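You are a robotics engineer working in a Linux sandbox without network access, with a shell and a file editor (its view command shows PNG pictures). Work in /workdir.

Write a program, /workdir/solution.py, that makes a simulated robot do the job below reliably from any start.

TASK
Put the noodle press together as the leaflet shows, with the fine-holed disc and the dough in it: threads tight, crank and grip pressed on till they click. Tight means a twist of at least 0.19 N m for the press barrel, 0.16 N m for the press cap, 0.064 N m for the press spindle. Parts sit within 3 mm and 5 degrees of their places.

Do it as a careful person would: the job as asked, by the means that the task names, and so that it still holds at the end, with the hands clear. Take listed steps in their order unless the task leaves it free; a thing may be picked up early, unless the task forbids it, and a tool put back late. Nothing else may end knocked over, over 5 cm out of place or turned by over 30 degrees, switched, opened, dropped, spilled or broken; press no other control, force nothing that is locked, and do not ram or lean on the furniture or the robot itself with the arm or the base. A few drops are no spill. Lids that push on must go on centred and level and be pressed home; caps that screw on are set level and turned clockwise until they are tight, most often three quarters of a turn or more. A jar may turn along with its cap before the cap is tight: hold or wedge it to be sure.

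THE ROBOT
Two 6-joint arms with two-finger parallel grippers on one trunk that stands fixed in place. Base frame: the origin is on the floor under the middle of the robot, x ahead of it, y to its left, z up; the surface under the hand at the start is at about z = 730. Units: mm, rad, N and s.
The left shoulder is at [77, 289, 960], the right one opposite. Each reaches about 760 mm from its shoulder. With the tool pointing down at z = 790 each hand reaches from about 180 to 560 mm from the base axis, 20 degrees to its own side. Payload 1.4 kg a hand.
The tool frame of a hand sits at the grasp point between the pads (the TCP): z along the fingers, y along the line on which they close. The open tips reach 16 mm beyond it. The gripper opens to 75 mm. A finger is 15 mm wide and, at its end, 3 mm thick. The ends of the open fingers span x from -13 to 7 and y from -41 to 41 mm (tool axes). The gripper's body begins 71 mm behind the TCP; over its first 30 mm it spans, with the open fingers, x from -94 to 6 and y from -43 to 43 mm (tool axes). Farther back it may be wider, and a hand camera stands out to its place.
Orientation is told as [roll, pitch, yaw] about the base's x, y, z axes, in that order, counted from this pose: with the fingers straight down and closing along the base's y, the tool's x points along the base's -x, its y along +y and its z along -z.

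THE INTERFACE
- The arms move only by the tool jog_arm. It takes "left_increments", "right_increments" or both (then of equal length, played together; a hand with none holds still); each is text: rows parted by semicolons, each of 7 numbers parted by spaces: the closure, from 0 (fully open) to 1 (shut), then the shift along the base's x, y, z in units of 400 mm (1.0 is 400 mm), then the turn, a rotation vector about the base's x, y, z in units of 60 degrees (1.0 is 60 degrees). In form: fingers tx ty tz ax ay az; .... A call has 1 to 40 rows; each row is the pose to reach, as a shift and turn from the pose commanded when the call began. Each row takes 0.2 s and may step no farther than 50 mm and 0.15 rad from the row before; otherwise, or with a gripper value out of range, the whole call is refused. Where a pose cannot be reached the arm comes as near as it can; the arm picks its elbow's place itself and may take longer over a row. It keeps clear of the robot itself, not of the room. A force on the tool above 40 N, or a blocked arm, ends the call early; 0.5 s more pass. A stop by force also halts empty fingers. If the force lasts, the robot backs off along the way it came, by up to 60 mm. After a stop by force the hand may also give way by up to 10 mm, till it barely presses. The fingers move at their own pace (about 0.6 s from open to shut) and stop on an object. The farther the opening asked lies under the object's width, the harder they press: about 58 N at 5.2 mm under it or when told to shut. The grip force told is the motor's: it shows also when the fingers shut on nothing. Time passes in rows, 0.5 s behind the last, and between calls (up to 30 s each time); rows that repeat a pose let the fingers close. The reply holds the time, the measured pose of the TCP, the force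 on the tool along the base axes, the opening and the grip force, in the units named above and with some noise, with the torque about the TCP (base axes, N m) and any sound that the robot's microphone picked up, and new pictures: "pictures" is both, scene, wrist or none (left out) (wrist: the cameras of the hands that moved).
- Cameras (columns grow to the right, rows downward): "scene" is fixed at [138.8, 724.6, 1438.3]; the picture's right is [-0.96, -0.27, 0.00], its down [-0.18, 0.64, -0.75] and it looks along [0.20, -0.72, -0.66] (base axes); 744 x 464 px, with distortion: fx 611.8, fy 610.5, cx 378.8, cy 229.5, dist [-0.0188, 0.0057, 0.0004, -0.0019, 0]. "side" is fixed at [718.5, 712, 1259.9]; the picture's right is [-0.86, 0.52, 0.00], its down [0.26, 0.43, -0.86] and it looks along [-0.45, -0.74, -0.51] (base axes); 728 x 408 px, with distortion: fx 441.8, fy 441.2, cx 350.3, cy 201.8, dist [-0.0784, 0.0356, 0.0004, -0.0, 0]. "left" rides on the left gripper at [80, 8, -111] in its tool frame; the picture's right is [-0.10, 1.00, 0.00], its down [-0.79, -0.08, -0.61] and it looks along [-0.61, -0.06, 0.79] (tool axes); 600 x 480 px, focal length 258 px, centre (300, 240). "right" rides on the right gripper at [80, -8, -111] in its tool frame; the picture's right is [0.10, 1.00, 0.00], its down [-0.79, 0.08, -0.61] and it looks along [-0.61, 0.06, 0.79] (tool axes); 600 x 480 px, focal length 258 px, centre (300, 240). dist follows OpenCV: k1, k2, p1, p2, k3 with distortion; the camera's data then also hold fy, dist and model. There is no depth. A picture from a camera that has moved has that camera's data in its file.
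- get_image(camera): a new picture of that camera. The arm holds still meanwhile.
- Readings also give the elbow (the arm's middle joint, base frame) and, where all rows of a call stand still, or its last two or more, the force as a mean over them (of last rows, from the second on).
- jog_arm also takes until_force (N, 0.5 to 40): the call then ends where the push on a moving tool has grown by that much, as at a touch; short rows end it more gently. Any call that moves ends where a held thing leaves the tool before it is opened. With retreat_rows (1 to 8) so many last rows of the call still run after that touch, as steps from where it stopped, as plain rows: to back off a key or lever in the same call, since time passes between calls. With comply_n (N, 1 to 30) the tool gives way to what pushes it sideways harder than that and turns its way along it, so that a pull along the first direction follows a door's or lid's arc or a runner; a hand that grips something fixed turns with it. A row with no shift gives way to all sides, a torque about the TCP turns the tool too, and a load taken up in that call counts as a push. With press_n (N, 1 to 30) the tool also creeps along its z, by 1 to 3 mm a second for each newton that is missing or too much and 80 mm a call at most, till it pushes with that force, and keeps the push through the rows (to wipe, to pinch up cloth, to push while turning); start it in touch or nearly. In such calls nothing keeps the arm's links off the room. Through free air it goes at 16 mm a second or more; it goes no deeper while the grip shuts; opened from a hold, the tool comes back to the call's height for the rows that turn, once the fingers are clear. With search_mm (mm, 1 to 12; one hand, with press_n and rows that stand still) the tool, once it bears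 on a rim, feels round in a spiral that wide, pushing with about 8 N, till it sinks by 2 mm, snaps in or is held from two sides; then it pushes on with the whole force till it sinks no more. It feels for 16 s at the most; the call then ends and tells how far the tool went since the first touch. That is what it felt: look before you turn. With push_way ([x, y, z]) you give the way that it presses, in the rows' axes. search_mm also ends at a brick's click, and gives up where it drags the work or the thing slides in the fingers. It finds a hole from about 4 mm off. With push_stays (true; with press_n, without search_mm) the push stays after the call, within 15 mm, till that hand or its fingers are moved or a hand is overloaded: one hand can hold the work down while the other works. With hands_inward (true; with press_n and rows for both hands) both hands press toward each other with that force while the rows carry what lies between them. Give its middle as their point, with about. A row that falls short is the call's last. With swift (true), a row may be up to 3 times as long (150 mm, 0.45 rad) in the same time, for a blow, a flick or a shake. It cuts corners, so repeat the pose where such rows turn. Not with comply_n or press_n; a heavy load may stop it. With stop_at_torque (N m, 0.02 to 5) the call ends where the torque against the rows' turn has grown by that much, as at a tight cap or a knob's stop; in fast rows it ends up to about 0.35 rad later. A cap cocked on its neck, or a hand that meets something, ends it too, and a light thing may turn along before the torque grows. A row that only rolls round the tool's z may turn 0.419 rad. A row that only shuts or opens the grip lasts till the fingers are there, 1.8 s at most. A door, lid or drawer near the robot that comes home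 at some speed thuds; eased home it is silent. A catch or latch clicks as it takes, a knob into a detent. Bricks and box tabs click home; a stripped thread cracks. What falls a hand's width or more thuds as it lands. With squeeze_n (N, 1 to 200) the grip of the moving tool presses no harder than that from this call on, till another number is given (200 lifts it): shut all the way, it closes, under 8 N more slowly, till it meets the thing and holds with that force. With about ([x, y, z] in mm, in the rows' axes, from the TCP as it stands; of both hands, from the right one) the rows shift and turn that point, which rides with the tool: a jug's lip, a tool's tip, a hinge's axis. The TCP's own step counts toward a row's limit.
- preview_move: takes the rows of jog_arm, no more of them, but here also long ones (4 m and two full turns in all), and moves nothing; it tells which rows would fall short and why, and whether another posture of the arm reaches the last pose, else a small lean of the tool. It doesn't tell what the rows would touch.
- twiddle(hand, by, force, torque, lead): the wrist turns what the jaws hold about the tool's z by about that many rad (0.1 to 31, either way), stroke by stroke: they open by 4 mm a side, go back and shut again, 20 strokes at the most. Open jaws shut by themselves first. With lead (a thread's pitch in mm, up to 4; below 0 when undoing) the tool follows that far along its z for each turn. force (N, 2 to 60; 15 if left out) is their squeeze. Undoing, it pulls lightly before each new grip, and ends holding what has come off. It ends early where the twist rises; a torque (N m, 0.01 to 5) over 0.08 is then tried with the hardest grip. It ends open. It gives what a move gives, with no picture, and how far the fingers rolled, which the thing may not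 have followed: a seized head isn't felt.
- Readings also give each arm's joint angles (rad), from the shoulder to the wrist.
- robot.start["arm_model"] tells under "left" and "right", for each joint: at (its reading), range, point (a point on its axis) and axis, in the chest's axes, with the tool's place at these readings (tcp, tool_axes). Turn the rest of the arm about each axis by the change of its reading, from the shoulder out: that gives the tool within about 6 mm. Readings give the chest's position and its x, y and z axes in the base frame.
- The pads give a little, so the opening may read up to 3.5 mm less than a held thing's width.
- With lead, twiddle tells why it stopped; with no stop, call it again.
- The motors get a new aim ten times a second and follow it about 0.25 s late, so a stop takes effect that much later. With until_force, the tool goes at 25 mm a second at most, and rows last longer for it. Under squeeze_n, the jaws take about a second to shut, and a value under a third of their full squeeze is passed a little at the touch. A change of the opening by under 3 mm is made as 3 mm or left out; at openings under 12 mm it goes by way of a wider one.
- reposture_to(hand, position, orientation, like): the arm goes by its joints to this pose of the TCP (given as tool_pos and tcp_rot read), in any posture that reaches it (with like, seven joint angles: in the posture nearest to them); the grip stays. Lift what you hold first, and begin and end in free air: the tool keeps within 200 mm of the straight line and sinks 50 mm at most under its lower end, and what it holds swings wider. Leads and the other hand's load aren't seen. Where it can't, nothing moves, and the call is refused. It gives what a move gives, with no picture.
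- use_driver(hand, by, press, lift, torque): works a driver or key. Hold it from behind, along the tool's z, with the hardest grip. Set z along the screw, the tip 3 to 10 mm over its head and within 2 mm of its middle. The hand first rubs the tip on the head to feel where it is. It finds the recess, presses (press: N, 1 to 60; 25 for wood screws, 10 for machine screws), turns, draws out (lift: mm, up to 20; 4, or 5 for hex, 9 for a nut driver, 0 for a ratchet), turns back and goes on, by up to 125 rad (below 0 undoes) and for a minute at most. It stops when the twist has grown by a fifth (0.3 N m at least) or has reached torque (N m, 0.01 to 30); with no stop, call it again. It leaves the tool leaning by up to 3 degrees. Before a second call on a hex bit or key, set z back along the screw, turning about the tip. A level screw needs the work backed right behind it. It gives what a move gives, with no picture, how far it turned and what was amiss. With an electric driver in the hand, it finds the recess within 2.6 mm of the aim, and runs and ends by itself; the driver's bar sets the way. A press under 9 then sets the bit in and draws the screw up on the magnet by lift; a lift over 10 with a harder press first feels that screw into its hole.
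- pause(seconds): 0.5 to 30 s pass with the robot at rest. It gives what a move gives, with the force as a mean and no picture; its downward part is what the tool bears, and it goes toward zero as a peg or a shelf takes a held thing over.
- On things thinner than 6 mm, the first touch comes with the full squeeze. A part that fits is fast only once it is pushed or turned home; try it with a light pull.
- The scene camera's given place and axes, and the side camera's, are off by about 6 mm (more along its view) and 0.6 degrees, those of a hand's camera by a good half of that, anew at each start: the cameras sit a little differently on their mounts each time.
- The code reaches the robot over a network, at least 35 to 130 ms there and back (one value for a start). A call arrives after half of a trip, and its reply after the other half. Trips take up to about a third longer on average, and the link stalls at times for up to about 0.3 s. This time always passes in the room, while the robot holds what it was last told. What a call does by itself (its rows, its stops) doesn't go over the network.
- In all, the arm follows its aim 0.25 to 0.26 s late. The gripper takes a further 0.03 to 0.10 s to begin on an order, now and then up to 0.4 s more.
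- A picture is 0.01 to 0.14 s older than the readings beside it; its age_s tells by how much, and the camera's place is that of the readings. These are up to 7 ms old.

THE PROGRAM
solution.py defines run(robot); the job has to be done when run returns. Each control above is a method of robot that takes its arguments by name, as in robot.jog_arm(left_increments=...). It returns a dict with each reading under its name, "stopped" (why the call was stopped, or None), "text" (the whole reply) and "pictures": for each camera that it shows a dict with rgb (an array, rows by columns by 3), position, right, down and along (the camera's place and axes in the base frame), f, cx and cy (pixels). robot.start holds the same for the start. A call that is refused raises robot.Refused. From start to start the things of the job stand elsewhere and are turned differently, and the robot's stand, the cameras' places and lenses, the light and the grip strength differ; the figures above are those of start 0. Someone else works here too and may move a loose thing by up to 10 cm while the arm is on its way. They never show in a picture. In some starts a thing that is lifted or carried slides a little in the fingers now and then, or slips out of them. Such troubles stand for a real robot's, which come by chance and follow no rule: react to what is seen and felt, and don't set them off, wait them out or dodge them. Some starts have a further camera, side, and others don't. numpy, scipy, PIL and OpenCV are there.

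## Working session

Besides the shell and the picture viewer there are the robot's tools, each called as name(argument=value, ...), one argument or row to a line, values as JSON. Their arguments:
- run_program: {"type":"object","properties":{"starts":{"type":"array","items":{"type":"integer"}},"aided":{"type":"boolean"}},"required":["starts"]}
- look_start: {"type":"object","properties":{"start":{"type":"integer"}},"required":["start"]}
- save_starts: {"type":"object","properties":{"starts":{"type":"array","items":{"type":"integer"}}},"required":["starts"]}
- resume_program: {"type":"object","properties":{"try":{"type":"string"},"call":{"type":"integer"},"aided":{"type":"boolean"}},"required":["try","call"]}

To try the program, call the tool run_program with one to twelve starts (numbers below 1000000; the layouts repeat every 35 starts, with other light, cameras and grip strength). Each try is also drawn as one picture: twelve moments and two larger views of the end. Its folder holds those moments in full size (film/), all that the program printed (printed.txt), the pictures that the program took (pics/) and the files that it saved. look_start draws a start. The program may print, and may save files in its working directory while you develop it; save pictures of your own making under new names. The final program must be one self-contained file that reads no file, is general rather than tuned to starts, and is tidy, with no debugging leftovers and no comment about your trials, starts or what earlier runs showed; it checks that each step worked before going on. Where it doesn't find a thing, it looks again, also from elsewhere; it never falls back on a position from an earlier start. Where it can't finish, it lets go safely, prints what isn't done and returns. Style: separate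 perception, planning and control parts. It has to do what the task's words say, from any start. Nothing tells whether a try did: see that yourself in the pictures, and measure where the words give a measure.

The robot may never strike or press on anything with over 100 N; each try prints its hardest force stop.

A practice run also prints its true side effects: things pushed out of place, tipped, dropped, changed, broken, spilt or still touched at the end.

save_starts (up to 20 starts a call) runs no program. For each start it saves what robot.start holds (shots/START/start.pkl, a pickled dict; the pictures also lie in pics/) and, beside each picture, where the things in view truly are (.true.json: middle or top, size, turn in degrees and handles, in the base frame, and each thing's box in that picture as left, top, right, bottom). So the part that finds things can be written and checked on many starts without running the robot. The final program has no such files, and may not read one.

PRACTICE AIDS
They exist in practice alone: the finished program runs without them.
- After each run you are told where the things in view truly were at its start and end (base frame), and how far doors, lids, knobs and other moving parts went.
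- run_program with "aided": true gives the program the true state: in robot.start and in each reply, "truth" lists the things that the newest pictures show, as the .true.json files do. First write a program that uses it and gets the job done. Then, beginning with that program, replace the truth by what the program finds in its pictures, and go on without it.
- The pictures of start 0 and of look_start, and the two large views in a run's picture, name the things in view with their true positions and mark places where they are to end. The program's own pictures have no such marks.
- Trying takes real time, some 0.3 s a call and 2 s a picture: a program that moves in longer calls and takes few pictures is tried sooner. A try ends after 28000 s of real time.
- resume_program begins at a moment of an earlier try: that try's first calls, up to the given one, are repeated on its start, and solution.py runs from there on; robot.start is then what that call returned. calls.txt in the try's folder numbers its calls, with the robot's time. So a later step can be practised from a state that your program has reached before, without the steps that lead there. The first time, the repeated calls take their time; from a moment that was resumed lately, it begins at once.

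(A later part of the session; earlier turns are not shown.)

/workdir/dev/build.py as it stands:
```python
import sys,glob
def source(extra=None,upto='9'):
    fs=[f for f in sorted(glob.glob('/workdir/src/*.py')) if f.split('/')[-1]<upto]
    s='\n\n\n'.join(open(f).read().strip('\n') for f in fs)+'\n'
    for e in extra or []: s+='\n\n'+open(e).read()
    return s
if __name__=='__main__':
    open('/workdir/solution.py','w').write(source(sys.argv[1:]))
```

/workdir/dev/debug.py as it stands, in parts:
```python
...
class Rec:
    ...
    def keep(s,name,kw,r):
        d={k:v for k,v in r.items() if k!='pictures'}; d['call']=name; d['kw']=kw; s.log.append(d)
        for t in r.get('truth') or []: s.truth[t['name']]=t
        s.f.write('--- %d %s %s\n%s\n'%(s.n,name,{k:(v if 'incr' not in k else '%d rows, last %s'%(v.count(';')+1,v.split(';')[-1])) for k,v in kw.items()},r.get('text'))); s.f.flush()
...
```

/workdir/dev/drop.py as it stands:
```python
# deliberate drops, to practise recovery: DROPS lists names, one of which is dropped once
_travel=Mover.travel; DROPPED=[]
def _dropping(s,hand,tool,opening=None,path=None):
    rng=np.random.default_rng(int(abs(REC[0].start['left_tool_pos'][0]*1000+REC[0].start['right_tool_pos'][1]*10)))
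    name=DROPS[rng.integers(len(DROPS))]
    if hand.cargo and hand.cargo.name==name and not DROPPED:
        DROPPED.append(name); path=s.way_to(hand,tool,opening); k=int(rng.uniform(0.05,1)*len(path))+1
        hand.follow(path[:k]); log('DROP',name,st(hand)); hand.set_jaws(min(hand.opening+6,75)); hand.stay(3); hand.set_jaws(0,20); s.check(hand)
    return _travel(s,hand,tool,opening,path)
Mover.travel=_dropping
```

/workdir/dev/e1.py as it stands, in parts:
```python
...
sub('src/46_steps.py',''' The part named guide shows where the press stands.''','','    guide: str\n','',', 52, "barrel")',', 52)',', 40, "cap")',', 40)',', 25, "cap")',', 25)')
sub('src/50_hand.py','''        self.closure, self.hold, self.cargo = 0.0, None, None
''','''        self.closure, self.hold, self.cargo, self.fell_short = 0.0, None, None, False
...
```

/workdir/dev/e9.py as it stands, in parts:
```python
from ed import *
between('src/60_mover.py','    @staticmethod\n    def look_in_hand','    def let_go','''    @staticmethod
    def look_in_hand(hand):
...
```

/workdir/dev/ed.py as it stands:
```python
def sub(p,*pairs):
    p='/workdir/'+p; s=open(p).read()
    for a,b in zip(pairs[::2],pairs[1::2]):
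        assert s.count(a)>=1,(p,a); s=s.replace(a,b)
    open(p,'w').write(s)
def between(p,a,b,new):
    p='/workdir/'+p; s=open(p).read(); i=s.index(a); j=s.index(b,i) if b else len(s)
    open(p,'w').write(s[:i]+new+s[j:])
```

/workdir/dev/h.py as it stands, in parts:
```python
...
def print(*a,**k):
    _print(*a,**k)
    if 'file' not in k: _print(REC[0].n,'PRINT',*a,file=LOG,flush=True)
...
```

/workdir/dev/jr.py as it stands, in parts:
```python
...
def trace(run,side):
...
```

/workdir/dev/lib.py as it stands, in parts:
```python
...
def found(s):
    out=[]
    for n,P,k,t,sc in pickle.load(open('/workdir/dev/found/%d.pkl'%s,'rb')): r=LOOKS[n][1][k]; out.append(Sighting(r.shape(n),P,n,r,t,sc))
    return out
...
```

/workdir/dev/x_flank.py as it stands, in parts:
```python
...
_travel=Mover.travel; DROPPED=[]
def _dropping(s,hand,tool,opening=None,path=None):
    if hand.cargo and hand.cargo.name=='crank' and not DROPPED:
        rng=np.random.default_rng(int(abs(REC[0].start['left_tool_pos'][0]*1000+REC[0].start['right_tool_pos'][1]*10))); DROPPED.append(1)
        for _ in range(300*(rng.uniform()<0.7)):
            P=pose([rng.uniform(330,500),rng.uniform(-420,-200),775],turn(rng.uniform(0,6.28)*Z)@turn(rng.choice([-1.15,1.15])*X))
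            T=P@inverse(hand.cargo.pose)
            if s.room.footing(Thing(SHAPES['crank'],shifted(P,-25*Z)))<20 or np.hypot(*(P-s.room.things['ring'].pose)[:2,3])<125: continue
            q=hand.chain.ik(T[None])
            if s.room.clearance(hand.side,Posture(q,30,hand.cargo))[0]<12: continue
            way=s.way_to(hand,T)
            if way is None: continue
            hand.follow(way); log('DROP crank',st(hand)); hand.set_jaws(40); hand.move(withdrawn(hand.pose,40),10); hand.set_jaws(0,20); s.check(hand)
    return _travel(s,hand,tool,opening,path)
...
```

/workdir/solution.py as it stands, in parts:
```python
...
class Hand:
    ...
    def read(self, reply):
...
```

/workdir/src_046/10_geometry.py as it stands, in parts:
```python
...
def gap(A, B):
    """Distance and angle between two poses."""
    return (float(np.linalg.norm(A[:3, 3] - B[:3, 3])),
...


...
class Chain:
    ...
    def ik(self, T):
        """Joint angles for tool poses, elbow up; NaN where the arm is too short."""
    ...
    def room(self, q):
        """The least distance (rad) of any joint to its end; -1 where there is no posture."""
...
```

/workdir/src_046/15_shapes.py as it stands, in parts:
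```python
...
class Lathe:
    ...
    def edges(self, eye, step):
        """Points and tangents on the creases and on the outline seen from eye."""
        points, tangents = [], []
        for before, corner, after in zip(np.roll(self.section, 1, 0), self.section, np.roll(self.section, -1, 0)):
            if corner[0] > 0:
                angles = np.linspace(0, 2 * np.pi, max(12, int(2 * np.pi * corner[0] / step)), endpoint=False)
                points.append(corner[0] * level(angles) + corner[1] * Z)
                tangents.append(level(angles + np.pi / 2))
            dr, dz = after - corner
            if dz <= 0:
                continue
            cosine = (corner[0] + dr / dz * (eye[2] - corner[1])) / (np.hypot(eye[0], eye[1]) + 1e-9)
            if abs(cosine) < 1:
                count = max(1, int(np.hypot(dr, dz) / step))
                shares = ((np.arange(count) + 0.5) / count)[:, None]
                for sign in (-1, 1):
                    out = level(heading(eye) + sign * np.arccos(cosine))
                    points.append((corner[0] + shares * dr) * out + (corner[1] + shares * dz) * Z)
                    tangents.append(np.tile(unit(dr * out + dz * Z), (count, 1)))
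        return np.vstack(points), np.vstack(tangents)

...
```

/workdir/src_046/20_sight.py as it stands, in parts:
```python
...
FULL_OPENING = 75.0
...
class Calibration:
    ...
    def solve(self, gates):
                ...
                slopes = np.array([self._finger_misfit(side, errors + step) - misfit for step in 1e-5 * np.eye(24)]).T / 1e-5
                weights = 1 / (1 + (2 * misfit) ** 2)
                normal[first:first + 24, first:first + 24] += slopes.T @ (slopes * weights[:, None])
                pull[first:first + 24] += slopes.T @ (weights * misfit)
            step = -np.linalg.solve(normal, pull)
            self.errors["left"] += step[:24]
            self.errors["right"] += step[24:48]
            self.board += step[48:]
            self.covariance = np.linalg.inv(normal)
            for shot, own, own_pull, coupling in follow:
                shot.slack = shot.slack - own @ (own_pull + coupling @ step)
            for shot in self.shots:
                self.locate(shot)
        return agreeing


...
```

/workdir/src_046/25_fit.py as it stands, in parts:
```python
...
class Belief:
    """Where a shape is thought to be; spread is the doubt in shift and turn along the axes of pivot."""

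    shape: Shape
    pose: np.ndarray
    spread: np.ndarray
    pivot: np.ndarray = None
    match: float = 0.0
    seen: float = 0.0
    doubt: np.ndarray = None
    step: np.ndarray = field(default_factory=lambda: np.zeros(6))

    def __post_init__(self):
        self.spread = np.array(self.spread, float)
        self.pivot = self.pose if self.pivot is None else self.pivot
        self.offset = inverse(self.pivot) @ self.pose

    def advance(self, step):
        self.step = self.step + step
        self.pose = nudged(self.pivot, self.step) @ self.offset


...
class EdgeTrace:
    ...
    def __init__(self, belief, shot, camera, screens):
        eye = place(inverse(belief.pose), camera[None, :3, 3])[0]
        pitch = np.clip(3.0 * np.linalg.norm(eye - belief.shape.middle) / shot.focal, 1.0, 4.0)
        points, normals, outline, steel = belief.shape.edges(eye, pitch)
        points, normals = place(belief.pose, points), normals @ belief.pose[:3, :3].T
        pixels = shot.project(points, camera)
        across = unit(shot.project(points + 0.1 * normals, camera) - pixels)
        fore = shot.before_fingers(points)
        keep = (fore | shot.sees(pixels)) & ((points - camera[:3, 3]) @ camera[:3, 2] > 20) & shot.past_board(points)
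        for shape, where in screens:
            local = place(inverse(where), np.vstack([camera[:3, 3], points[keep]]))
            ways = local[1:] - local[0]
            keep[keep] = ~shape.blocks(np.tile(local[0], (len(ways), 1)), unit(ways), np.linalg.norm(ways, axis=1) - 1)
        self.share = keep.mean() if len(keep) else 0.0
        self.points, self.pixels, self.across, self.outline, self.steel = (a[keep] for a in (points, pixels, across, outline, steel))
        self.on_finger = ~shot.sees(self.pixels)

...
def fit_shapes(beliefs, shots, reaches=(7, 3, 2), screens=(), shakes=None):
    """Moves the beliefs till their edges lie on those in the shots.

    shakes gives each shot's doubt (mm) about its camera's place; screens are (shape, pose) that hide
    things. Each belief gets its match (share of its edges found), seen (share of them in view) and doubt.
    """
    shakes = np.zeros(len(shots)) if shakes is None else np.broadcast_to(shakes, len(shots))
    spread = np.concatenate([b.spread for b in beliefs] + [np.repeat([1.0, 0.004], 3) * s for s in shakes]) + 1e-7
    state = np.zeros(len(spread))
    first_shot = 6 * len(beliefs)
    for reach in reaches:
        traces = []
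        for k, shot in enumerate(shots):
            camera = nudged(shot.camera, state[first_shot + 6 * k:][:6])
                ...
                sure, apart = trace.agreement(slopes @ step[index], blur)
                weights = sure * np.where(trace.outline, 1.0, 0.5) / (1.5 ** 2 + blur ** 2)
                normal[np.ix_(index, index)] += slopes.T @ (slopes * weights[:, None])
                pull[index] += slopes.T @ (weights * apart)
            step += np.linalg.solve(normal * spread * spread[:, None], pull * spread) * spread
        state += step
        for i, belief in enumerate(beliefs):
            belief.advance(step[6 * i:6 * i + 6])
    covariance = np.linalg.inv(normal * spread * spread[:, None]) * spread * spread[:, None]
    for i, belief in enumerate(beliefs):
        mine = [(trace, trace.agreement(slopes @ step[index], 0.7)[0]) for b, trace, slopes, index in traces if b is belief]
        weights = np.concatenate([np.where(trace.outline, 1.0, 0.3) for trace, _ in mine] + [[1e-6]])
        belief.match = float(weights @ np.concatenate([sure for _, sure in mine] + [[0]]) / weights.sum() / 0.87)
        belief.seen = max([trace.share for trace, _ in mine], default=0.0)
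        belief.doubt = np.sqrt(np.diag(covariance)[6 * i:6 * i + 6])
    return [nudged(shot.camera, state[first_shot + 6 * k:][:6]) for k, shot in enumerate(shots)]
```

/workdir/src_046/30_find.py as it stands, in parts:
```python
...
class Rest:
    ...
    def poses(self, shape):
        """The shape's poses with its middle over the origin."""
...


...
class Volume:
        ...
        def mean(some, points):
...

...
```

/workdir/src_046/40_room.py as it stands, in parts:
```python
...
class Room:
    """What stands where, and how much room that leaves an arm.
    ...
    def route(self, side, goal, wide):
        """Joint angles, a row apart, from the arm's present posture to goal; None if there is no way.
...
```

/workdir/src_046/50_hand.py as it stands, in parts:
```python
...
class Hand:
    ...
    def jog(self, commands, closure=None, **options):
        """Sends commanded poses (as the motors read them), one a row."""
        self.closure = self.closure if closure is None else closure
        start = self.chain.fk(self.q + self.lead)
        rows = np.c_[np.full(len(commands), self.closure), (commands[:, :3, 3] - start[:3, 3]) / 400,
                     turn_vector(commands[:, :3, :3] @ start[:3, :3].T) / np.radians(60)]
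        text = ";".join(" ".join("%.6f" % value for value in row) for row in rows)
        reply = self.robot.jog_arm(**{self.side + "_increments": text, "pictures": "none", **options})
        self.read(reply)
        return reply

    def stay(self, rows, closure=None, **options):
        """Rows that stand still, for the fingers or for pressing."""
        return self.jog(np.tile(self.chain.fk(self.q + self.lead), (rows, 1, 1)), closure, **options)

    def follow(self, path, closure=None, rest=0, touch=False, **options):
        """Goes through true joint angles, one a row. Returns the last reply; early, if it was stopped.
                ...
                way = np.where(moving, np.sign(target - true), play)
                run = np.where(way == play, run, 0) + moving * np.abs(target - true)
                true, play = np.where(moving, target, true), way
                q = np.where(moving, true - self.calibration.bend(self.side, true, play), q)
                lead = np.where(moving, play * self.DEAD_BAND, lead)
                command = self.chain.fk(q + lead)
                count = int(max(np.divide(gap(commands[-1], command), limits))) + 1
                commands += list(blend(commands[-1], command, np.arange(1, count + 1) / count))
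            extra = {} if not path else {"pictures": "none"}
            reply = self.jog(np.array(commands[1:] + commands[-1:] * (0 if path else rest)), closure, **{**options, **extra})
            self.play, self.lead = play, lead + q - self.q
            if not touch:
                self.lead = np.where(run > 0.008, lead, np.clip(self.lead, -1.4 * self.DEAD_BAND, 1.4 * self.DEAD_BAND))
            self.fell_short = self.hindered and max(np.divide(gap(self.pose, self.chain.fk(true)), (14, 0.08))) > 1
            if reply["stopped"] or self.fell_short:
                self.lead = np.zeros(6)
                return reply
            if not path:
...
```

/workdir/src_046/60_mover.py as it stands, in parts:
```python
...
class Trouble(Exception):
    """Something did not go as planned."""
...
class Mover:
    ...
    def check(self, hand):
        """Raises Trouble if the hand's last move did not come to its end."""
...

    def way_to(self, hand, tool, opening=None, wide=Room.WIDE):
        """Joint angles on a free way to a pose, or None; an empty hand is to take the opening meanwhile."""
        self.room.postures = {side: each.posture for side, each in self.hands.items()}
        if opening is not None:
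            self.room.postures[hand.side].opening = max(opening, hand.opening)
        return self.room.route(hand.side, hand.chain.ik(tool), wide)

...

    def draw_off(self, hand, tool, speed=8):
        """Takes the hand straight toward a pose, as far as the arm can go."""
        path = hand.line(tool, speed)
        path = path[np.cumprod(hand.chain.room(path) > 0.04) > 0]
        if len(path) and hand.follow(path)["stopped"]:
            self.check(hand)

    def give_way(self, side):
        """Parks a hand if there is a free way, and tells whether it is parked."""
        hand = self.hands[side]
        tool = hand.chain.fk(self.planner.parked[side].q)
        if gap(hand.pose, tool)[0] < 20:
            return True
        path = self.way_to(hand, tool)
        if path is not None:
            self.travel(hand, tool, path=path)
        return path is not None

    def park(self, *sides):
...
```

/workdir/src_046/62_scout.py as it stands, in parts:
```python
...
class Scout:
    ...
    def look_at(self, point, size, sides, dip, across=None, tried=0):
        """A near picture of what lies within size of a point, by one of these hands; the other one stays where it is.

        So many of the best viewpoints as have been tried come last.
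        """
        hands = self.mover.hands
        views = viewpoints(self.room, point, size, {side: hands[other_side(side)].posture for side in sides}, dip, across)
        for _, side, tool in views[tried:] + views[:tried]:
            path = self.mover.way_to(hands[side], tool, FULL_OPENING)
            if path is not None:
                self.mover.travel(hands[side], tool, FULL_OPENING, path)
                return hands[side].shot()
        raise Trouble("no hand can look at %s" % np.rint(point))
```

```bash
cd /workdir; cat src/30_find.py src/32_tell.py src/34_follow.py
```

```text
# =============================================================================
# Perception: finding the parts
# =============================================================================

YELLOW, RED, STEEL, WOOD = np.eye(4, dtype=np.float32)
UPRIGHT, UPSIDE_DOWN, ON_SIDE = np.eye(3), turn(np.pi * X), turn(np.pi / 2 * Y)


@dataclass
class Rest:
    """A way for a part to lie: its axes, how many headings differ, how unusual it is, and what it lies on."""

    axes: np.ndarray
    headings: int = 1
    oddity: float = 0.0
    support: str = None
    height: float = 0.0

    def shape(self, name):
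        return SHAPES[name].joined(SHAPES[self.support], pose(-self.height * Z)) if self.support else SHAPES[name]

    def poses(self, shape):
        """The shape's poses with its middle over the origin."""
        axes = turn(np.linspace(0, 2 * np.pi, self.headings, endpoint=False)[:, None] * Z) @ self.axes
        lowest = (shape.corners @ self.axes.T)[:, 2].min()
        return pose(-(axes @ shape.middle) * [1, 1, 0] - lowest * Z, axes)


# The colours of each part, and its ways to lie.
LOOKS = {
    "ring": (YELLOW + RED, [Rest(UPRIGHT, 36)]),
    "press": (YELLOW + RED, [Rest(UPRIGHT, 36)]),
    "barrel": (YELLOW, [Rest(ON_SIDE, 24), Rest(UPRIGHT)]),
    "dough": (YELLOW, [Rest(UPRIGHT), Rest(ON_SIDE, 24)]),
    "cap": (YELLOW, [Rest(UPRIGHT), Rest(UPSIDE_DOWN, oddity=0.1)]),
    "piston": (YELLOW, [Rest(UPRIGHT), Rest(UPSIDE_DOWN, oddity=0.1)]),
    "disc": (YELLOW, [Rest(UPRIGHT, support="post", height=10), Rest(UPRIGHT, oddity=0.1)]),
    "grip": (RED, [Rest(ON_SIDE, 24), Rest(UPRIGHT, oddity=0.1)]),
    "spindle": (STEEL, [Rest(UPRIGHT, 24, support="block"), Rest(turn(-0.058 * Y) @ ON_SIDE, 48), Rest(UPRIGHT)]),
    "crank": (STEEL, [Rest(UPRIGHT, 36, support="bar", height=8), Rest(UPRIGHT, 36, 0.08)]
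              + [Rest(turn(0.074 * Y) @ turn(sign * np.pi / 2 * X), 36, 0.08) for sign in (1, -1)]),
}


@dataclass
class Sighting(Thing):
    """A place where a part may be."""

    name: str
    rest: Rest
    tilted: bool = False
    score: float = 0.0

    @property
    def support(self):
        return self.rest.support and Thing(SHAPES[self.rest.support], self.pose @ pose(-self.rest.height * Z))

    def overlaps(self, other):
        points = place(inverse(other.pose) @ self.pose, self.shape.probes[0])
        return np.linalg.norm(self.middle - other.middle) < 18 or np.mean(other.shape.distance(points) < 0) > 0.04


class Volume:
    """The space over the workplace, carved by pictures: how surely each cell holds something of each colour."""

    CELL = 3.5
    LOW, HIGH = np.array([-250.0, -490.0, -14.0]), np.array([330.0, 490.0, 130.0])

    def __init__(self, board_pose, shots):
        self.board_pose = board_pose
        self.random = np.random.default_rng(0)
        lines = [np.arange(a, b, self.CELL, dtype=np.float32) for a, b in zip(self.LOW, self.HIGH)]
        self.cells = np.stack(np.meshgrid(*lines, indexing="ij"), -1)
        slices = self.cells.reshape(len(self.cells), -1, 3)
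        tallies = np.zeros(slices.shape[:2] + (7,), np.float32)
        for shot in shots:
            materials = shot.materials()
            materials[..., 3] *= 1 - shot.starkness()
            for points, tally in zip(slices, tallies):
                self._vote(shot, materials, points, tally)
        self.filled = np.empty(self.cells.shape[:3] + (4,), np.float32)
        for filled, tally in zip(self.filled.reshape(len(slices), -1, 4), tallies):
            filled[:] = ramp(tally[:, :4] / (tally[:, [5, 5, 6, 6]] + 0.1), 0.25, 0.7) * ramp(tally[:, 4:5] / (tally[:, 5:6] + 0.1), 0.4, 0.05)

    def _vote(self, shot, materials, points, tally):
        """Adds what a shot shows at points to their tally: the four colours, empty, all votes, and those that could be steel or wood."""
        camera = (inverse(self.board_pose) @ shot.camera).astype(np.float32)
        live = np.flatnonzero((tally[:, 4] < 2.5) & ((points - camera[:3, 3]) @ camera[:3, 2] > 40))
        pixels = shot.project(points[live], camera)
        seen = shot.sees(pixels)
        rays = points[live[seen]] - camera[:3, 3]
        yellow, red, table, board = sample(materials, pixels[seen]).T
        on_blue = over_board(camera[:3, 3] + rays * camera[2, 3] / np.maximum(-rays[:, 2:], 1e-3), -4.0)
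        empty = np.where(on_blue, board, np.maximum(board, table))
        plain = (1 - yellow) * (1 - red) * (1 - empty)
        weight = 300 / np.maximum(np.linalg.norm(rays, axis=1), 200)
        votes = np.c_[yellow, red, plain * (1 - table) * on_blue, table * on_blue, empty, np.ones(len(rays)), np.where(on_blue, 1, 1 - plain)]
        tally[live[seen]] += weight[:, None] * votes

    def clear(self, thing, margin=5.0):
        """Empties the cells that a known thing accounts for."""
        shape, where = thing.shape, inverse(self.board_pose) @ thing.pose
        near = np.argwhere(self.filled.any(-1))
        points = place(inverse(where), self.cells[tuple(near.T)])
        close = shape.distance(points) < margin + 22
        near, points = near[close], points[close]
        planes = ConvexHull(shape.corners).equations
        inside = (points @ planes[:, :3].T + planes[:, 3]).max(1) < margin
        self.filled[tuple(near[inside].T)] = 0

    def _scores(self, grid, shape, poses, order):
        def mean(some, points):
            return ndimage.map_coordinates(grid, np.moveaxis((place(some, points) - self.LOW) / self.CELL, -1, 0), order=order).mean(-1)

        inner, shell = shape.probes
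        return np.concatenate([mean(some, inner) - 0.8 * mean(some, shell) for some in np.array_split(poses, len(poses) // 500 + 1)])

    def _refine(self, grid, shape, where, free):
        """Climbs from a pose to the best one near it: on its level, or else free to tilt and rise."""
        spread = np.array([4, 4, 4, 0.2, 0.2, 0.15] if free else [3, 3, 0, 0, 0, 0.08])
        for scale in np.geomspace(1.0, 0.15, 14 if free else 6):
            steps = np.vstack([np.zeros(6), self.random.normal(0, scale * spread, (80, 6))])
            middle = place(where, shape.middle[None])[0]
            poses = pose(middle + steps[:, :3], turn(steps[:, 3:])) @ pose(-middle) @ where
            corners = place(poses, shape.corners)
            sunk = (floor_height(corners, -3.0) - corners[..., 2]).max(-1)
            scores = self._scores(grid, shape, poses, 1) - 0.02 * free * np.maximum(np.abs(sunk) - 1.5, 0)
            where = poses[scores.argmax()]
        return scores.max(), where

    def sightings(self, name, count, fallen):
        """The likeliest ways for a part to lie at each of count places; one that has fallen may lean on anything.

        Its support may then stand there without it.
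        """
        colour, rests = LOOKS[name]
        own = np.minimum(self.filled @ colour, 1)
        grids = [np.minimum(own + self.filled @ WOOD, 1) if rest.support and colour is STEEL else own for rest in rests]
        spots = self.cells[::2, ::2, 0][ndimage.maximum_filter(own.max(2), 3)[::2, ::2] > 0.5]
        spots[:, 2] = floor_height(spots)
        shapes = [rest.shape(name) for rest in rests]
        origins = [rest.poses(shape) for rest, shape in zip(rests, shapes)]
        scores = [np.array([self._scores(grid, shape, shifted(origin, spots), 0) for origin in poses])
                  for grid, shape, poses in zip(grids, shapes, origins)]
        best = np.max([each.max(0) - rest.oddity for each, rest in zip(scores, rests)], 0)
        out = []
        for _ in range(count):
            if best.max(initial=0) < 0.15:
                break
            near = np.linalg.norm(spots - spots[best.argmax()], axis=1) < max(SHAPES[name].radius, 30)
            best[near] = 0
            for rest, grid, shape, poses, each in zip(rests, grids, shapes, origins, scores):
                k, spot = np.unravel_index(np.where(near, each, -1).argmax(), each.shape)
                overhangs = np.any(np.abs(spots[spot, :2]) > BOARD_HALF - 0.4 * shape.radius)
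                for tilted in (False, True) if (overhangs or fallen) and not rest.support else (False,):
                    score, where = self._refine(grid, shape, shifted(poses[k], spots[spot]), tilted)
                    vacant = fallen and rest.support and self._scores(own, SHAPES[name], where[None], 1)[0] < 0.15
                    if not vacant:
                        out.append(Sighting(shape, self.board_pose @ where, name, rest, tilted, score - rest.oddity - 0.07 * tilted))
        return out


def resting_belief(thing, shift=8.0, spin=0.15, tilt=0.008):
    """A belief about a thing that rests on something, which is the less level the greater tilt is."""
    return Belief(thing.shape, thing.pose, [shift, shift, max(1.5, 25 * tilt), tilt, tilt, spin], pose(thing.middle))


def nearest_shots(thing, shots, count):
    """The nearest shots that show a thing."""
    def distance(shot):
        ahead = (thing.middle - shot.camera[:3, 3]) @ shot.camera[:3, 2] > 40
        share = shot.sees(shot.project(place(thing.pose, thing.shape.corners))).mean()
        return np.linalg.norm(thing.middle - shot.camera[:3, 3]) / share ** 2 if ahead and share > 0.5 else np.inf

    return sorted((shot for shot in shots if distance(shot) < np.inf), key=distance)[:count]


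def end_for_end(thing):
    """The pose of a long part that lies the other way round."""
    long_axis = thing.pose[:3, np.ptp(thing.shape.corners, axis=0).argmax()]
    across = np.cross(long_axis, np.cross(Z, long_axis)) if abs(long_axis[2]) < 0.99 else X
    return turned(thing.pose, np.pi * unit(across), thing.middle)


def confirm(sighting, shots, fallen):
    """Lays a sighting on the edges in the shots, and adds to its score how well they agree; a fallen crank is sought round it."""
    shots = nearest_shots(sighting, shots, 4)
    options = [sighting.pose] + [end_for_end(sighting)] * (sighting.name == "crank" or sighting.rest.axes is ON_SIDE and sighting.name == "grip")
    slender = fallen and sighting.name == "crank" and not sighting.support
    beliefs = [resting_belief(Thing(sighting.shape, where), 8 if slender else 3, 0.1, 0.2 if sighting.tilted else 0.008) for where in options]
    for belief in beliefs:
        if slender:
            scan_shape(belief, shots[:2], level_steps(14, 2, np.linspace(-0.18, 0.18, 7)))
        fit_shapes([belief], shots, (5, 2.5), shakes=0.7)
    best = max(beliefs, key=lambda belief: belief.match)
    sighting.pose, sighting.score = best.pose, sighting.score + best.match


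def find_parts(board_pose, shots, wanted, known=()):
    """Sightings for the wanted parts (a name may come several times) that agree with each other and with known things."""
    volume, wanted, chosen = Volume(board_pose, shots), list(wanted), []
    for thing in known:
        volume.clear(thing)
    for least in (1.3, 1.0, 0.75):
        candidates = []
        for name in dict.fromkeys(wanted):
            found = volume.sightings(name, 2 + wanted.count(name), bool(known))
            top = max([sighting.score for sighting in found], default=0)
            candidates += [sighting for sighting in found if sighting.score > top - 0.25]
        for sighting in candidates:
            confirm(sighting, shots, bool(known))
        for sighting in sorted(candidates, key=lambda sighting: -sighting.score):
            if sighting.name in wanted and sighting.score > least and not any(sighting.overlaps(other) for other in chosen):
                wanted.remove(sighting.name)
                chosen.append(sighting)
                volume.clear(sighting)
    return chosen
# =============================================================================
# Perception: telling like things apart
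# =============================================================================

def hole_spots(disc, shot):
    """Where (n, 2) a shot shows separate dark spots on a disc's face."""
    line = np.arange(-21, 21.1, 0.35)
    face = np.stack(np.meshgrid(line, line, [2.3]), -1)[:, :, 0]
    light = np.log(sample(shot.colours[..., 1], shot.project(place(disc, face))))
    dark = cv2.morphologyEx(light, cv2.MORPH_BLACKHAT, np.ones((15, 15))) * (np.hypot(face[..., 0], face[..., 1]) < 21)
    return 0.35 * cv2.connectedComponentsWithStats(np.uint8(dark > max(0.05, 0.45 * np.percentile(dark, 99))), connectivity=4)[3][1:] - 21


def shows_fine_holes(disc, shot):
    """Whether a shot shows the pattern of 37 fine holes just where a disc's pose has it."""
    spots = hole_spots(disc, shot)
    spots = spots[np.linalg.norm(spots, axis=1) < 19]
    return len(spots) > 28 and np.linalg.norm(spots.mean(0)) < 2.5


def square_heading(spindle, shot):
    """The heading, up to quarter turns, of the square on an upright spindle's head, and how well it matches."""
    head = Shape(Lathe([(0, 97), (10.6, 97), (10.6, 109), (0, 109)]), *SHAPES["spindle"].solids[1:], steel=True)
    found = []
    for spin in np.radians(np.arange(0, 90, 15)):
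        where = pose(spindle[:3, 3], turn(spin * Z))
        whole = Belief(head, where, [2.5, 2.5, 1, 1e-4, 1e-4, 0.2], where @ pose(109 * Z))
        scan_shape(whole, [shot], level_steps(6, 0.7))
        fit_shapes([whole], [shot], (2, 1.5))
        square = Belief(Shape(*head.solids[1:]), whole.pose, [0.2, 0.2, 0.2, 1e-4, 1e-4, 0.1], whole.pose @ pose(109 * Z))
        fit_shapes([square], [shot], (1.5, 1.5))
        found.append((heading(square.pose[:3, 0]), (whole.match + square.match) / 2))
    return max(found, key=lambda each: each[1])


def knurl_lead(barrel, shots):
    """How much more ribbed a barrel looks above its middle than below it; below zero if it is the other way up."""
    lead = 0.0
    for shot in shots:
        eye = place(inverse(barrel), shot.camera[None, :3, 3])[0]
        around = 25 * level(heading(eye) + np.arange(-0.9, 0.9, 0.02))
        bands = around + (55 + np.outer([1, -1], np.arange(8, 28, 2.0)))[..., None, None] * Z
        pixels = shot.project(place(barrel, bands))
        if shot.sees(pixels).all():
            light = sample(np.log(shot.rgb[..., 1] + np.float32(10)), pixels).mean(1)
            ribs = np.abs(light - ndimage.gaussian_filter1d(light, 3, axis=1)).mean(1)
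            lead += (ribs[0] - ribs[1]) / (ribs.sum() + 0.01)
    return lead
# =============================================================================
# Perception: keeping track of things from near
# =============================================================================

def refit(thing, shots, reaches=(12, 32)):
    """A belief about a resting thing that may have shifted, and perhaps turned a little; a tilted one may be higher or lower."""
    tilt, rises = (0.05, (0, -4, 4)) if thing.tilted else (0.008, (0,))
    best = None
    for reach in reaches:
        beliefs = [resting_belief(Thing(thing.shape, shifted(thing.pose, rise * Z)), reach / 2, tilt=tilt) for rise in rises]
        for belief in beliefs:
            scan_shape(belief, shots, level_steps(reach, 1.5, (-0.08, -0.04, 0, 0.04, 0.08)))
            fit_shapes([belief], shots, (5, 3, 2), shakes=0.7 * (len(shots) > 1))
        belief = max(beliefs, key=lambda belief: belief.match + 0.04 * (belief is beliefs[0]))
        if best is None or belief.match > best.match + 0.08:
            best = belief
        if best.match > 0.65:
            break
    return best


def still_there(thing, shots):
    """Whether the shots show a resting thing about where it was; if so its pose is brought up to date."""
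    shots = nearest_shots(thing, shots, 4)
    belief = refit(thing, shots, (9,))
    if belief.match > 0.6:
        thing.pose = belief.pose
    return belief.match > 0.6


def held_belief(tool, cargo, slide):
    """A belief about what a hand holds: centred by the jaws, free to slide and swing between them."""
    return Belief(cargo.shape, tool @ cargo.pose, [slide, slide / 3, slide, 0.005 * slide, 0.025 * slide, 0.005 * slide],
                  tool @ pose(8 * Z))


def slide_steps(reach, swing):
    """Steps by which a held thing may have slid and swung between the jaws."""
    line = np.arange(-reach, reach + 0.1, 1.5)
    return np.array([(x, 0, z, 0, angle, 0) for x in line for z in line for angle in np.linspace(-swing, swing, 2 * int(swing / 0.037) + 1)])


def refit_held(tool, cargo, shot):
    """A belief about what a hand holds, from its own shot; it has slid far only if that matches much better."""
    best = None
    for slide, reach, swing in ((3.0, 0, 0), (3.0, 7.5, 0.19), (6.0, 6, 0.6)):
        belief = held_belief(tool, cargo, slide)
        scan_shape(belief, [shot], slide_steps(reach, swing))
        fit_shapes([belief], [shot], (5, 3, 2))
        if best is None or belief.match > best.match + 0.027 * slide:
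            best = belief
        if reach and best.match > 0.7:
            break
    return best


def press_belief(ring, height, shift):
    """A belief about the press that lets it lean a little about its axis at a height."""
    return Belief(ring.shape, ring.pose, [shift, shift, 1 + shift / 4, 0.008, 0.008, 0.01 * shift], ring.pose @ pose(height * Z))


def find_press(press, shot, height, screens=(), reach=21):
    """A belief about the press from one shot, which may show it off its place by reach."""
    belief = press_belief(press, height, 0.4 * reach)
    scan_shape(belief, [shot], level_steps(reach, min(reach / 10, 1.5), (-0.08, -0.04, 0, 0.04, 0.08)), screens)
    fit_shapes([belief], [shot], (5, 3, 2), screens)
    return belief


def register(shot, thing, reach, screens=()):
    """Corrects a shot's camera so that it shows a thing where it is taken to be."""
    view = pose(thing.middle, turn_onto(Z, thing.middle - shot.camera[:3, 3]))
    belief = Belief(thing.shape, thing.pose, [reach / 2, reach / 2, 5, 0.02, 0.02, 0.02], view)
    scan_shape(belief, [shot], level_steps(reach, 1.5), screens)
    fit_shapes([belief], [shot], (5, 3, 2), screens)
    shot.correct(thing.pose @ inverse(belief.pose))


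def levelled(where, height):
    """The pose that stands upright and has the same point on its axis at a height."""
    return pose(place(where, height * Z[None])[0] - height * Z, turn(heading(where[:3, 0]) * Z))


def mark_thread(shot, spindle):
    """Blackens the spindle's shaft where the stripes of its thread show it, for its flanks mirror the room and have hardly an edge."""
    def pixels(heights, offsets):
        return shot.project(spindle[:3, 3] + heights[..., None] * spindle[:3, 2] + offsets[..., None] * across)

    across = unit(np.cross(spindle[:3, 2], shot.camera[:3, 3] - spindle[:3, 3]))
    rows, columns = np.mgrid[25:200, -50:51]
    light = np.log(sample(shot.rgb.astype(np.float32), pixels(0.4 * rows, 0.4 * columns)).mean(-1) + 12)
    waves = (light - ndimage.uniform_filter1d(light, 10, axis=0)) * np.exp(2j * np.pi * rows / 10)
    stripes = 1 - 0.012 / (np.abs(ndimage.gaussian_filter1d(waves, 12, axis=0)) + 0.012)
    slants = np.arange(-0.15, 0.151, 0.005)
    profiles = [ndimage.map_coordinates(stripes, [rows - 25, columns + 50 + slant * (rows - 112)], order=1).mean(0) for slant in slants]
    scores = ndimage.uniform_filter1d(profiles, 27) - 0.5 * ndimage.uniform_filter1d(profiles, 45)
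    slant, column = np.unravel_index(scores.argmax(), scores.shape)
    if scores.max() > 0.25:
        heights = np.array([19.0, 19, 88, 88])
        corners = pixels(heights, 0.4 * (column - 50) + slants[slant] * (heights - 45) + np.array([-5, 5, 5, -5]))
        shaft = cv2.fillConvexPoly(np.zeros(shot.free.shape, np.uint8), np.rint(16 * corners).astype(np.int32), 240, cv2.LINE_AA, 4)
        shot.colours *= 1 - shaft[..., None] / 255


class Watch:
    """Follows a held part and the press's mouth in two pictures at a time.

    One is the carrying hand's own. The other hand stands still at the side; the press shows where its camera is.
    """

    def __init__(self, cargo, press, mouth):
        self.cargo, self.press, self.mouth = cargo, press, mouth
        self.side_camera = None

    def update(self, own, side, anew):
        """Refits both, anew or from the last look. Tells whether the pictures show them."""
        held, press = own.tool @ self.cargo.pose, self.press
        if anew:
            press = find_press(press, own, self.mouth, [(self.cargo.shape, held)])
            side.mask_other_hand(own.tool, own.opening)
            register(side, Thing(press.shape.joined(self.cargo.shape, inverse(press.pose) @ held), press.pose), 27)
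        else:
            side.correct(self.side_camera @ inverse(side.camera))
        side.mask_other_hand(own.tool, own.opening)
        if self.cargo.name == "spindle":
            mark_thread(side, held)
        cargo = held_belief(own.tool, self.cargo, 3.0 if anew else 1.2)
        if anew:
            scan_shape(cargo, [own, side], slide_steps(9, 0.23), [(press.shape, press.pose)])
        press = press_belief(press, self.mouth, 2.5)
        cameras = fit_shapes([cargo, press], [own, side], (6, 3, 2), shakes=[0, 2])
        if min(cargo.match, press.match) < 0.5:
            return False
        self.cargo.pose, self.press.pose = inverse(own.tool) @ cargo.pose, levelled(press.pose, self.mouth)
        self.side_camera = self.press.pose @ inverse(press.pose) @ cameras[1]
        return True
```

```bash
cd /workdir; python3 dev/build.py; cat > dev/unused.py <<'E'
import ast,re,collections
src=open('/workdir/solution.py').read(); t=ast.parse(src)
loads=collections.Counter(); defs=[]
for n in ast.walk(t):
    if isinstance(n,ast.Name) and isinstance(n.ctx,ast.Load): loads[n.id]+=1
    if isinstance(n,ast.Attribute) and isinstance(n.ctx,ast.Load): loads[n.attr]+=1
for n in ast.walk(t):
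    if isinstance(n,(ast.FunctionDef,ast.ClassDef)): defs.append((n.name,n.lineno))
    if isinstance(n,ast.Attribute) and isinstance(n.ctx,ast.Store): defs.append((n.attr,n.lineno))
    if isinstance(n,ast.Name) and isinstance(n.ctx,ast.Store): defs.append((n.id,n.lineno))
    if isinstance(n,(ast.Import,ast.ImportFrom)):
        for a in n.names: defs.append((a.asname or a.name,n.lineno))
print('unused',sorted({d for d in defs if not loads[d[0]] and not d[0].startswith('_' ) or not loads[d[0]] and len(d[0])>1 and not d[0].startswith('__')}))
for f in ast.walk(t):
    if isinstance(f,ast.FunctionDef):
        used={n.id for n in ast.walk(f) if isinstance(n,ast.Name) and isinstance(n.ctx,ast.Load)}
        st={n.id for n in ast.walk(f) if isinstance(n,ast.Name) and isinstance(n.ctx,ast.Store)}|{a.arg for a in f.args.args}
        u=st-used-{'_','self'}
        if u: print(f.name,f.lineno,u)
print(max(map(len,src.splitlines())), len(src.splitlines()))
E
python3 dev/unused.py; grep -n "travel\|way_to\|\.seen\|doubt\|give_way" dev/h.py dev/lib.py dev/dry.py dev/drop.py | cut -c1-160
```

```text
unused [('doubt', 816), ('doubt', 952)]
edges 256 {'before'}
edges 300 {'eye'}
152 3129
dev/h.py:22:    for b in bs: log('   fit',shape_name(b.shape),b.step[:3].round(1),np.degrees(b.step[3:]).round(1),'m %.2f s %.2f'%(b.match,b.seen))
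dev/drop.py:2:_travel=Mover.travel; DROPPED=[]
dev/drop.py:7:        DROPPED.append(name); path=s.way_to(hand,tool,opening); k=int(rng.uniform(0.05,1)*len(path))+1
dev/drop.py:9:    return _travel(s,hand,tool,opening,path)
dev/drop.py:10:Mover.travel=_dropping
```

```bash
cd /workdir/dev; cat > e.py <<'E'
from ed import *
sub('src/25_fit.py','''    seen: float = 0.0
    doubt: np.ndarray = None
''','',
'''        self.share = keep.mean() if len(keep) else 0.0
''','',
'''    things. Each belief gets its match (share of its edges found), seen (share of them in view) and doubt.
''','''    things. Each belief gets its match, the share of its edges that were found. Returns the cameras' corrected poses.
''',
'''    covariance = np.linalg.inv(normal * spread * spread[:, None]) * spread * spread[:, None]
    for i, belief in enumerate(beliefs):
''','''    for belief in beliefs:
''',
'''        belief.seen = max([trace.share for trace, _ in mine], default=0.0)
        belief.doubt = np.sqrt(np.diag(covariance)[6 * i:6 * i + 6])
''','')
sub('src/20_sight.py','''            self.covariance = np.linalg.inv(normal)
''','')
sub('src/15_shapes.py','for before, corner, after in zip(np.roll(self.section, 1, 0), self.section, np.roll(self.section, -1, 0)):','for corner, after in zip(self.section, np.roll(self.section, -1, 0)):')
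sub('src/50_hand.py','''            extra = {} if not path else {"pictures": "none"}
''','','closure, **{**options, **extra})','closure, **options)',
'''self.robot.jog_arm(**{self.side + "_increments": text, "pictures": "none", **options})''','''self.robot.jog_arm(**{self.side + "_increments": text}, pictures="none", **options)''')
between('src/60_mover.py','    def way_to(','    def draw_off(','''    def way_to(self, hand, tool, opening, wide):
        """Joint angles on a free way to a pose, or None; an empty hand is to take the opening meanwhile."""
        self.room.postures = {side: each.posture for side, each in self.hands.items()}
        if opening is not None:
            self.room.postures[hand.side].opening = max(opening, hand.opening)
        return self.room.route(hand.side, hand.chain.ik(tool), wide)

    def reach(self, hand, tool, opening=None):
        """Takes the hand to a pose on a free way, and tells whether there is one.

        Where the robot's own guard bars the way, the hand comes back and goes a wider one.
        """
        for wide in Room.WIDE + np.array([0, 14, 28]):
            start, path = hand.joints, self.way_to(hand, tool, opening, wide)
            if path is None:
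                break
            hand.follow(path, None if opening is None else 1 - opening / FULL_OPENING)
            if not hand.fell_short:
                self.check(hand)
                return True
            hand.follow(np.vstack([start, path[:np.abs(path - hand.joints).max(1).argmin()]])[::-1])
            self.check(hand)
        return False

    def travel(self, hand, tool, opening=None):
        if not self.reach(hand, tool, opening):
            raise Trouble("there is no free way for the %s hand" % hand.side)

''')
sub('src/60_mover.py','''        if gap(hand.pose, tool)[0] < 20:
            return True
        path = self.way_to(hand, tool)
        if path is not None:
            self.travel(hand, tool, path=path)
        return path is not None
''','''        return gap(hand.pose, tool)[0] < 20 or self.reach(hand, tool)
''')
sub('src/62_scout.py','''            path = self.mover.way_to(hands[side], tool, FULL_OPENING)
            if path is not None:
                self.mover.travel(hands[side], tool, FULL_OPENING, path)
                return''','''            if self.mover.reach(hands[side], tool, FULL_OPENING):
                return''')
sub('dev/h.py',"'m %.2f s %.2f'%(b.match,b.seen)","'m %.2f'%b.match")
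sub('dev/drop.py','s.way_to(hand,tool,opening)','s.way_to(hand,tool,opening,24)','_travel(s,hand,tool,opening,path)','_travel(s,hand,tool,opening)')
sub('dev/x_flank.py','s.way_to(hand,T)','s.way_to(hand,T,None,24)','_travel(s,hand,tool,opening,path)','_travel(s,hand,tool,opening)')
E
python3 e.py; cd ..; cat dev/ed.py; sed -n '/def way_to/,/def park/p' src/60_mover.py; grep -n "way_to\|covariance\|\.share\b" src/* dev/h.py dev/lib.py dev/dry.py
```

```text
def sub(p,*pairs):
    p='/workdir/'+p; s=open(p).read()
    for a,b in zip(pairs[::2],pairs[1::2]):
        assert s.count(a)>=1,(p,a); s=s.replace(a,b)
    open(p,'w').write(s)
def between(p,a,b,new):
    p='/workdir/'+p; s=open(p).read(); i=s.index(a); j=s.index(b,i) if b else len(s)
    open(p,'w').write(s[:i]+new+s[j:])
    def way_to(self, hand, tool, opening, wide):
        """Joint angles on a free way to a pose, or None; an empty hand is to take the opening meanwhile."""
        self.room.postures = {side: each.posture for side, each in self.hands.items()}
        if opening is not None:
            self.room.postures[hand.side].opening = max(opening, hand.opening)
        return self.room.route(hand.side, hand.chain.ik(tool), wide)

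    def reach(self, hand, tool, opening=None):
        """Takes the hand to a pose on a free way, and tells whether there is one.

        Where the robot's own guard bars the way, the hand comes back and goes a wider one.
        """
        for wide in Room.WIDE + np.array([0, 14, 28]):
            start, path = hand.joints, self.way_to(hand, tool, opening, wide)
            if path is None:
                break
            hand.follow(path, None if opening is None else 1 - opening / FULL_OPENING)
            if not hand.fell_short:
                self.check(hand)
                return True
            hand.follow(np.vstack([start, path[:np.abs(path - hand.joints).max(1).argmin()]])[::-1])
            self.check(hand)
        return False

    def travel(self, hand, tool, opening=None):
        if not self.reach(hand, tool, opening):
            raise Trouble("there is no free way for the %s hand" % hand.side)

    def draw_off(self, hand, tool, speed=8):
        """Takes the hand straight toward a pose, as far as the arm can go."""
        path = hand.line(tool, speed)
        path = path[np.cumprod(hand.chain.room(path) > 0.04) > 0]
        if len(path) and hand.follow(path)["stopped"]:
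            self.check(hand)

    def give_way(self, side):
        """Parks a hand if there is a free way, and tells whether it is parked."""
        hand = self.hands[side]
        tool = hand.chain.fk(self.planner.parked[side].q)
        return gap(hand.pose, tool)[0] < 20 or self.reach(hand, tool)

    def park(self, *sides):
src/60_mover.py:51:    def way_to(self, hand, tool, opening, wide):
src/60_mover.py:64:            start, path = hand.joints, self.way_to(hand, tool, opening, wide)
```

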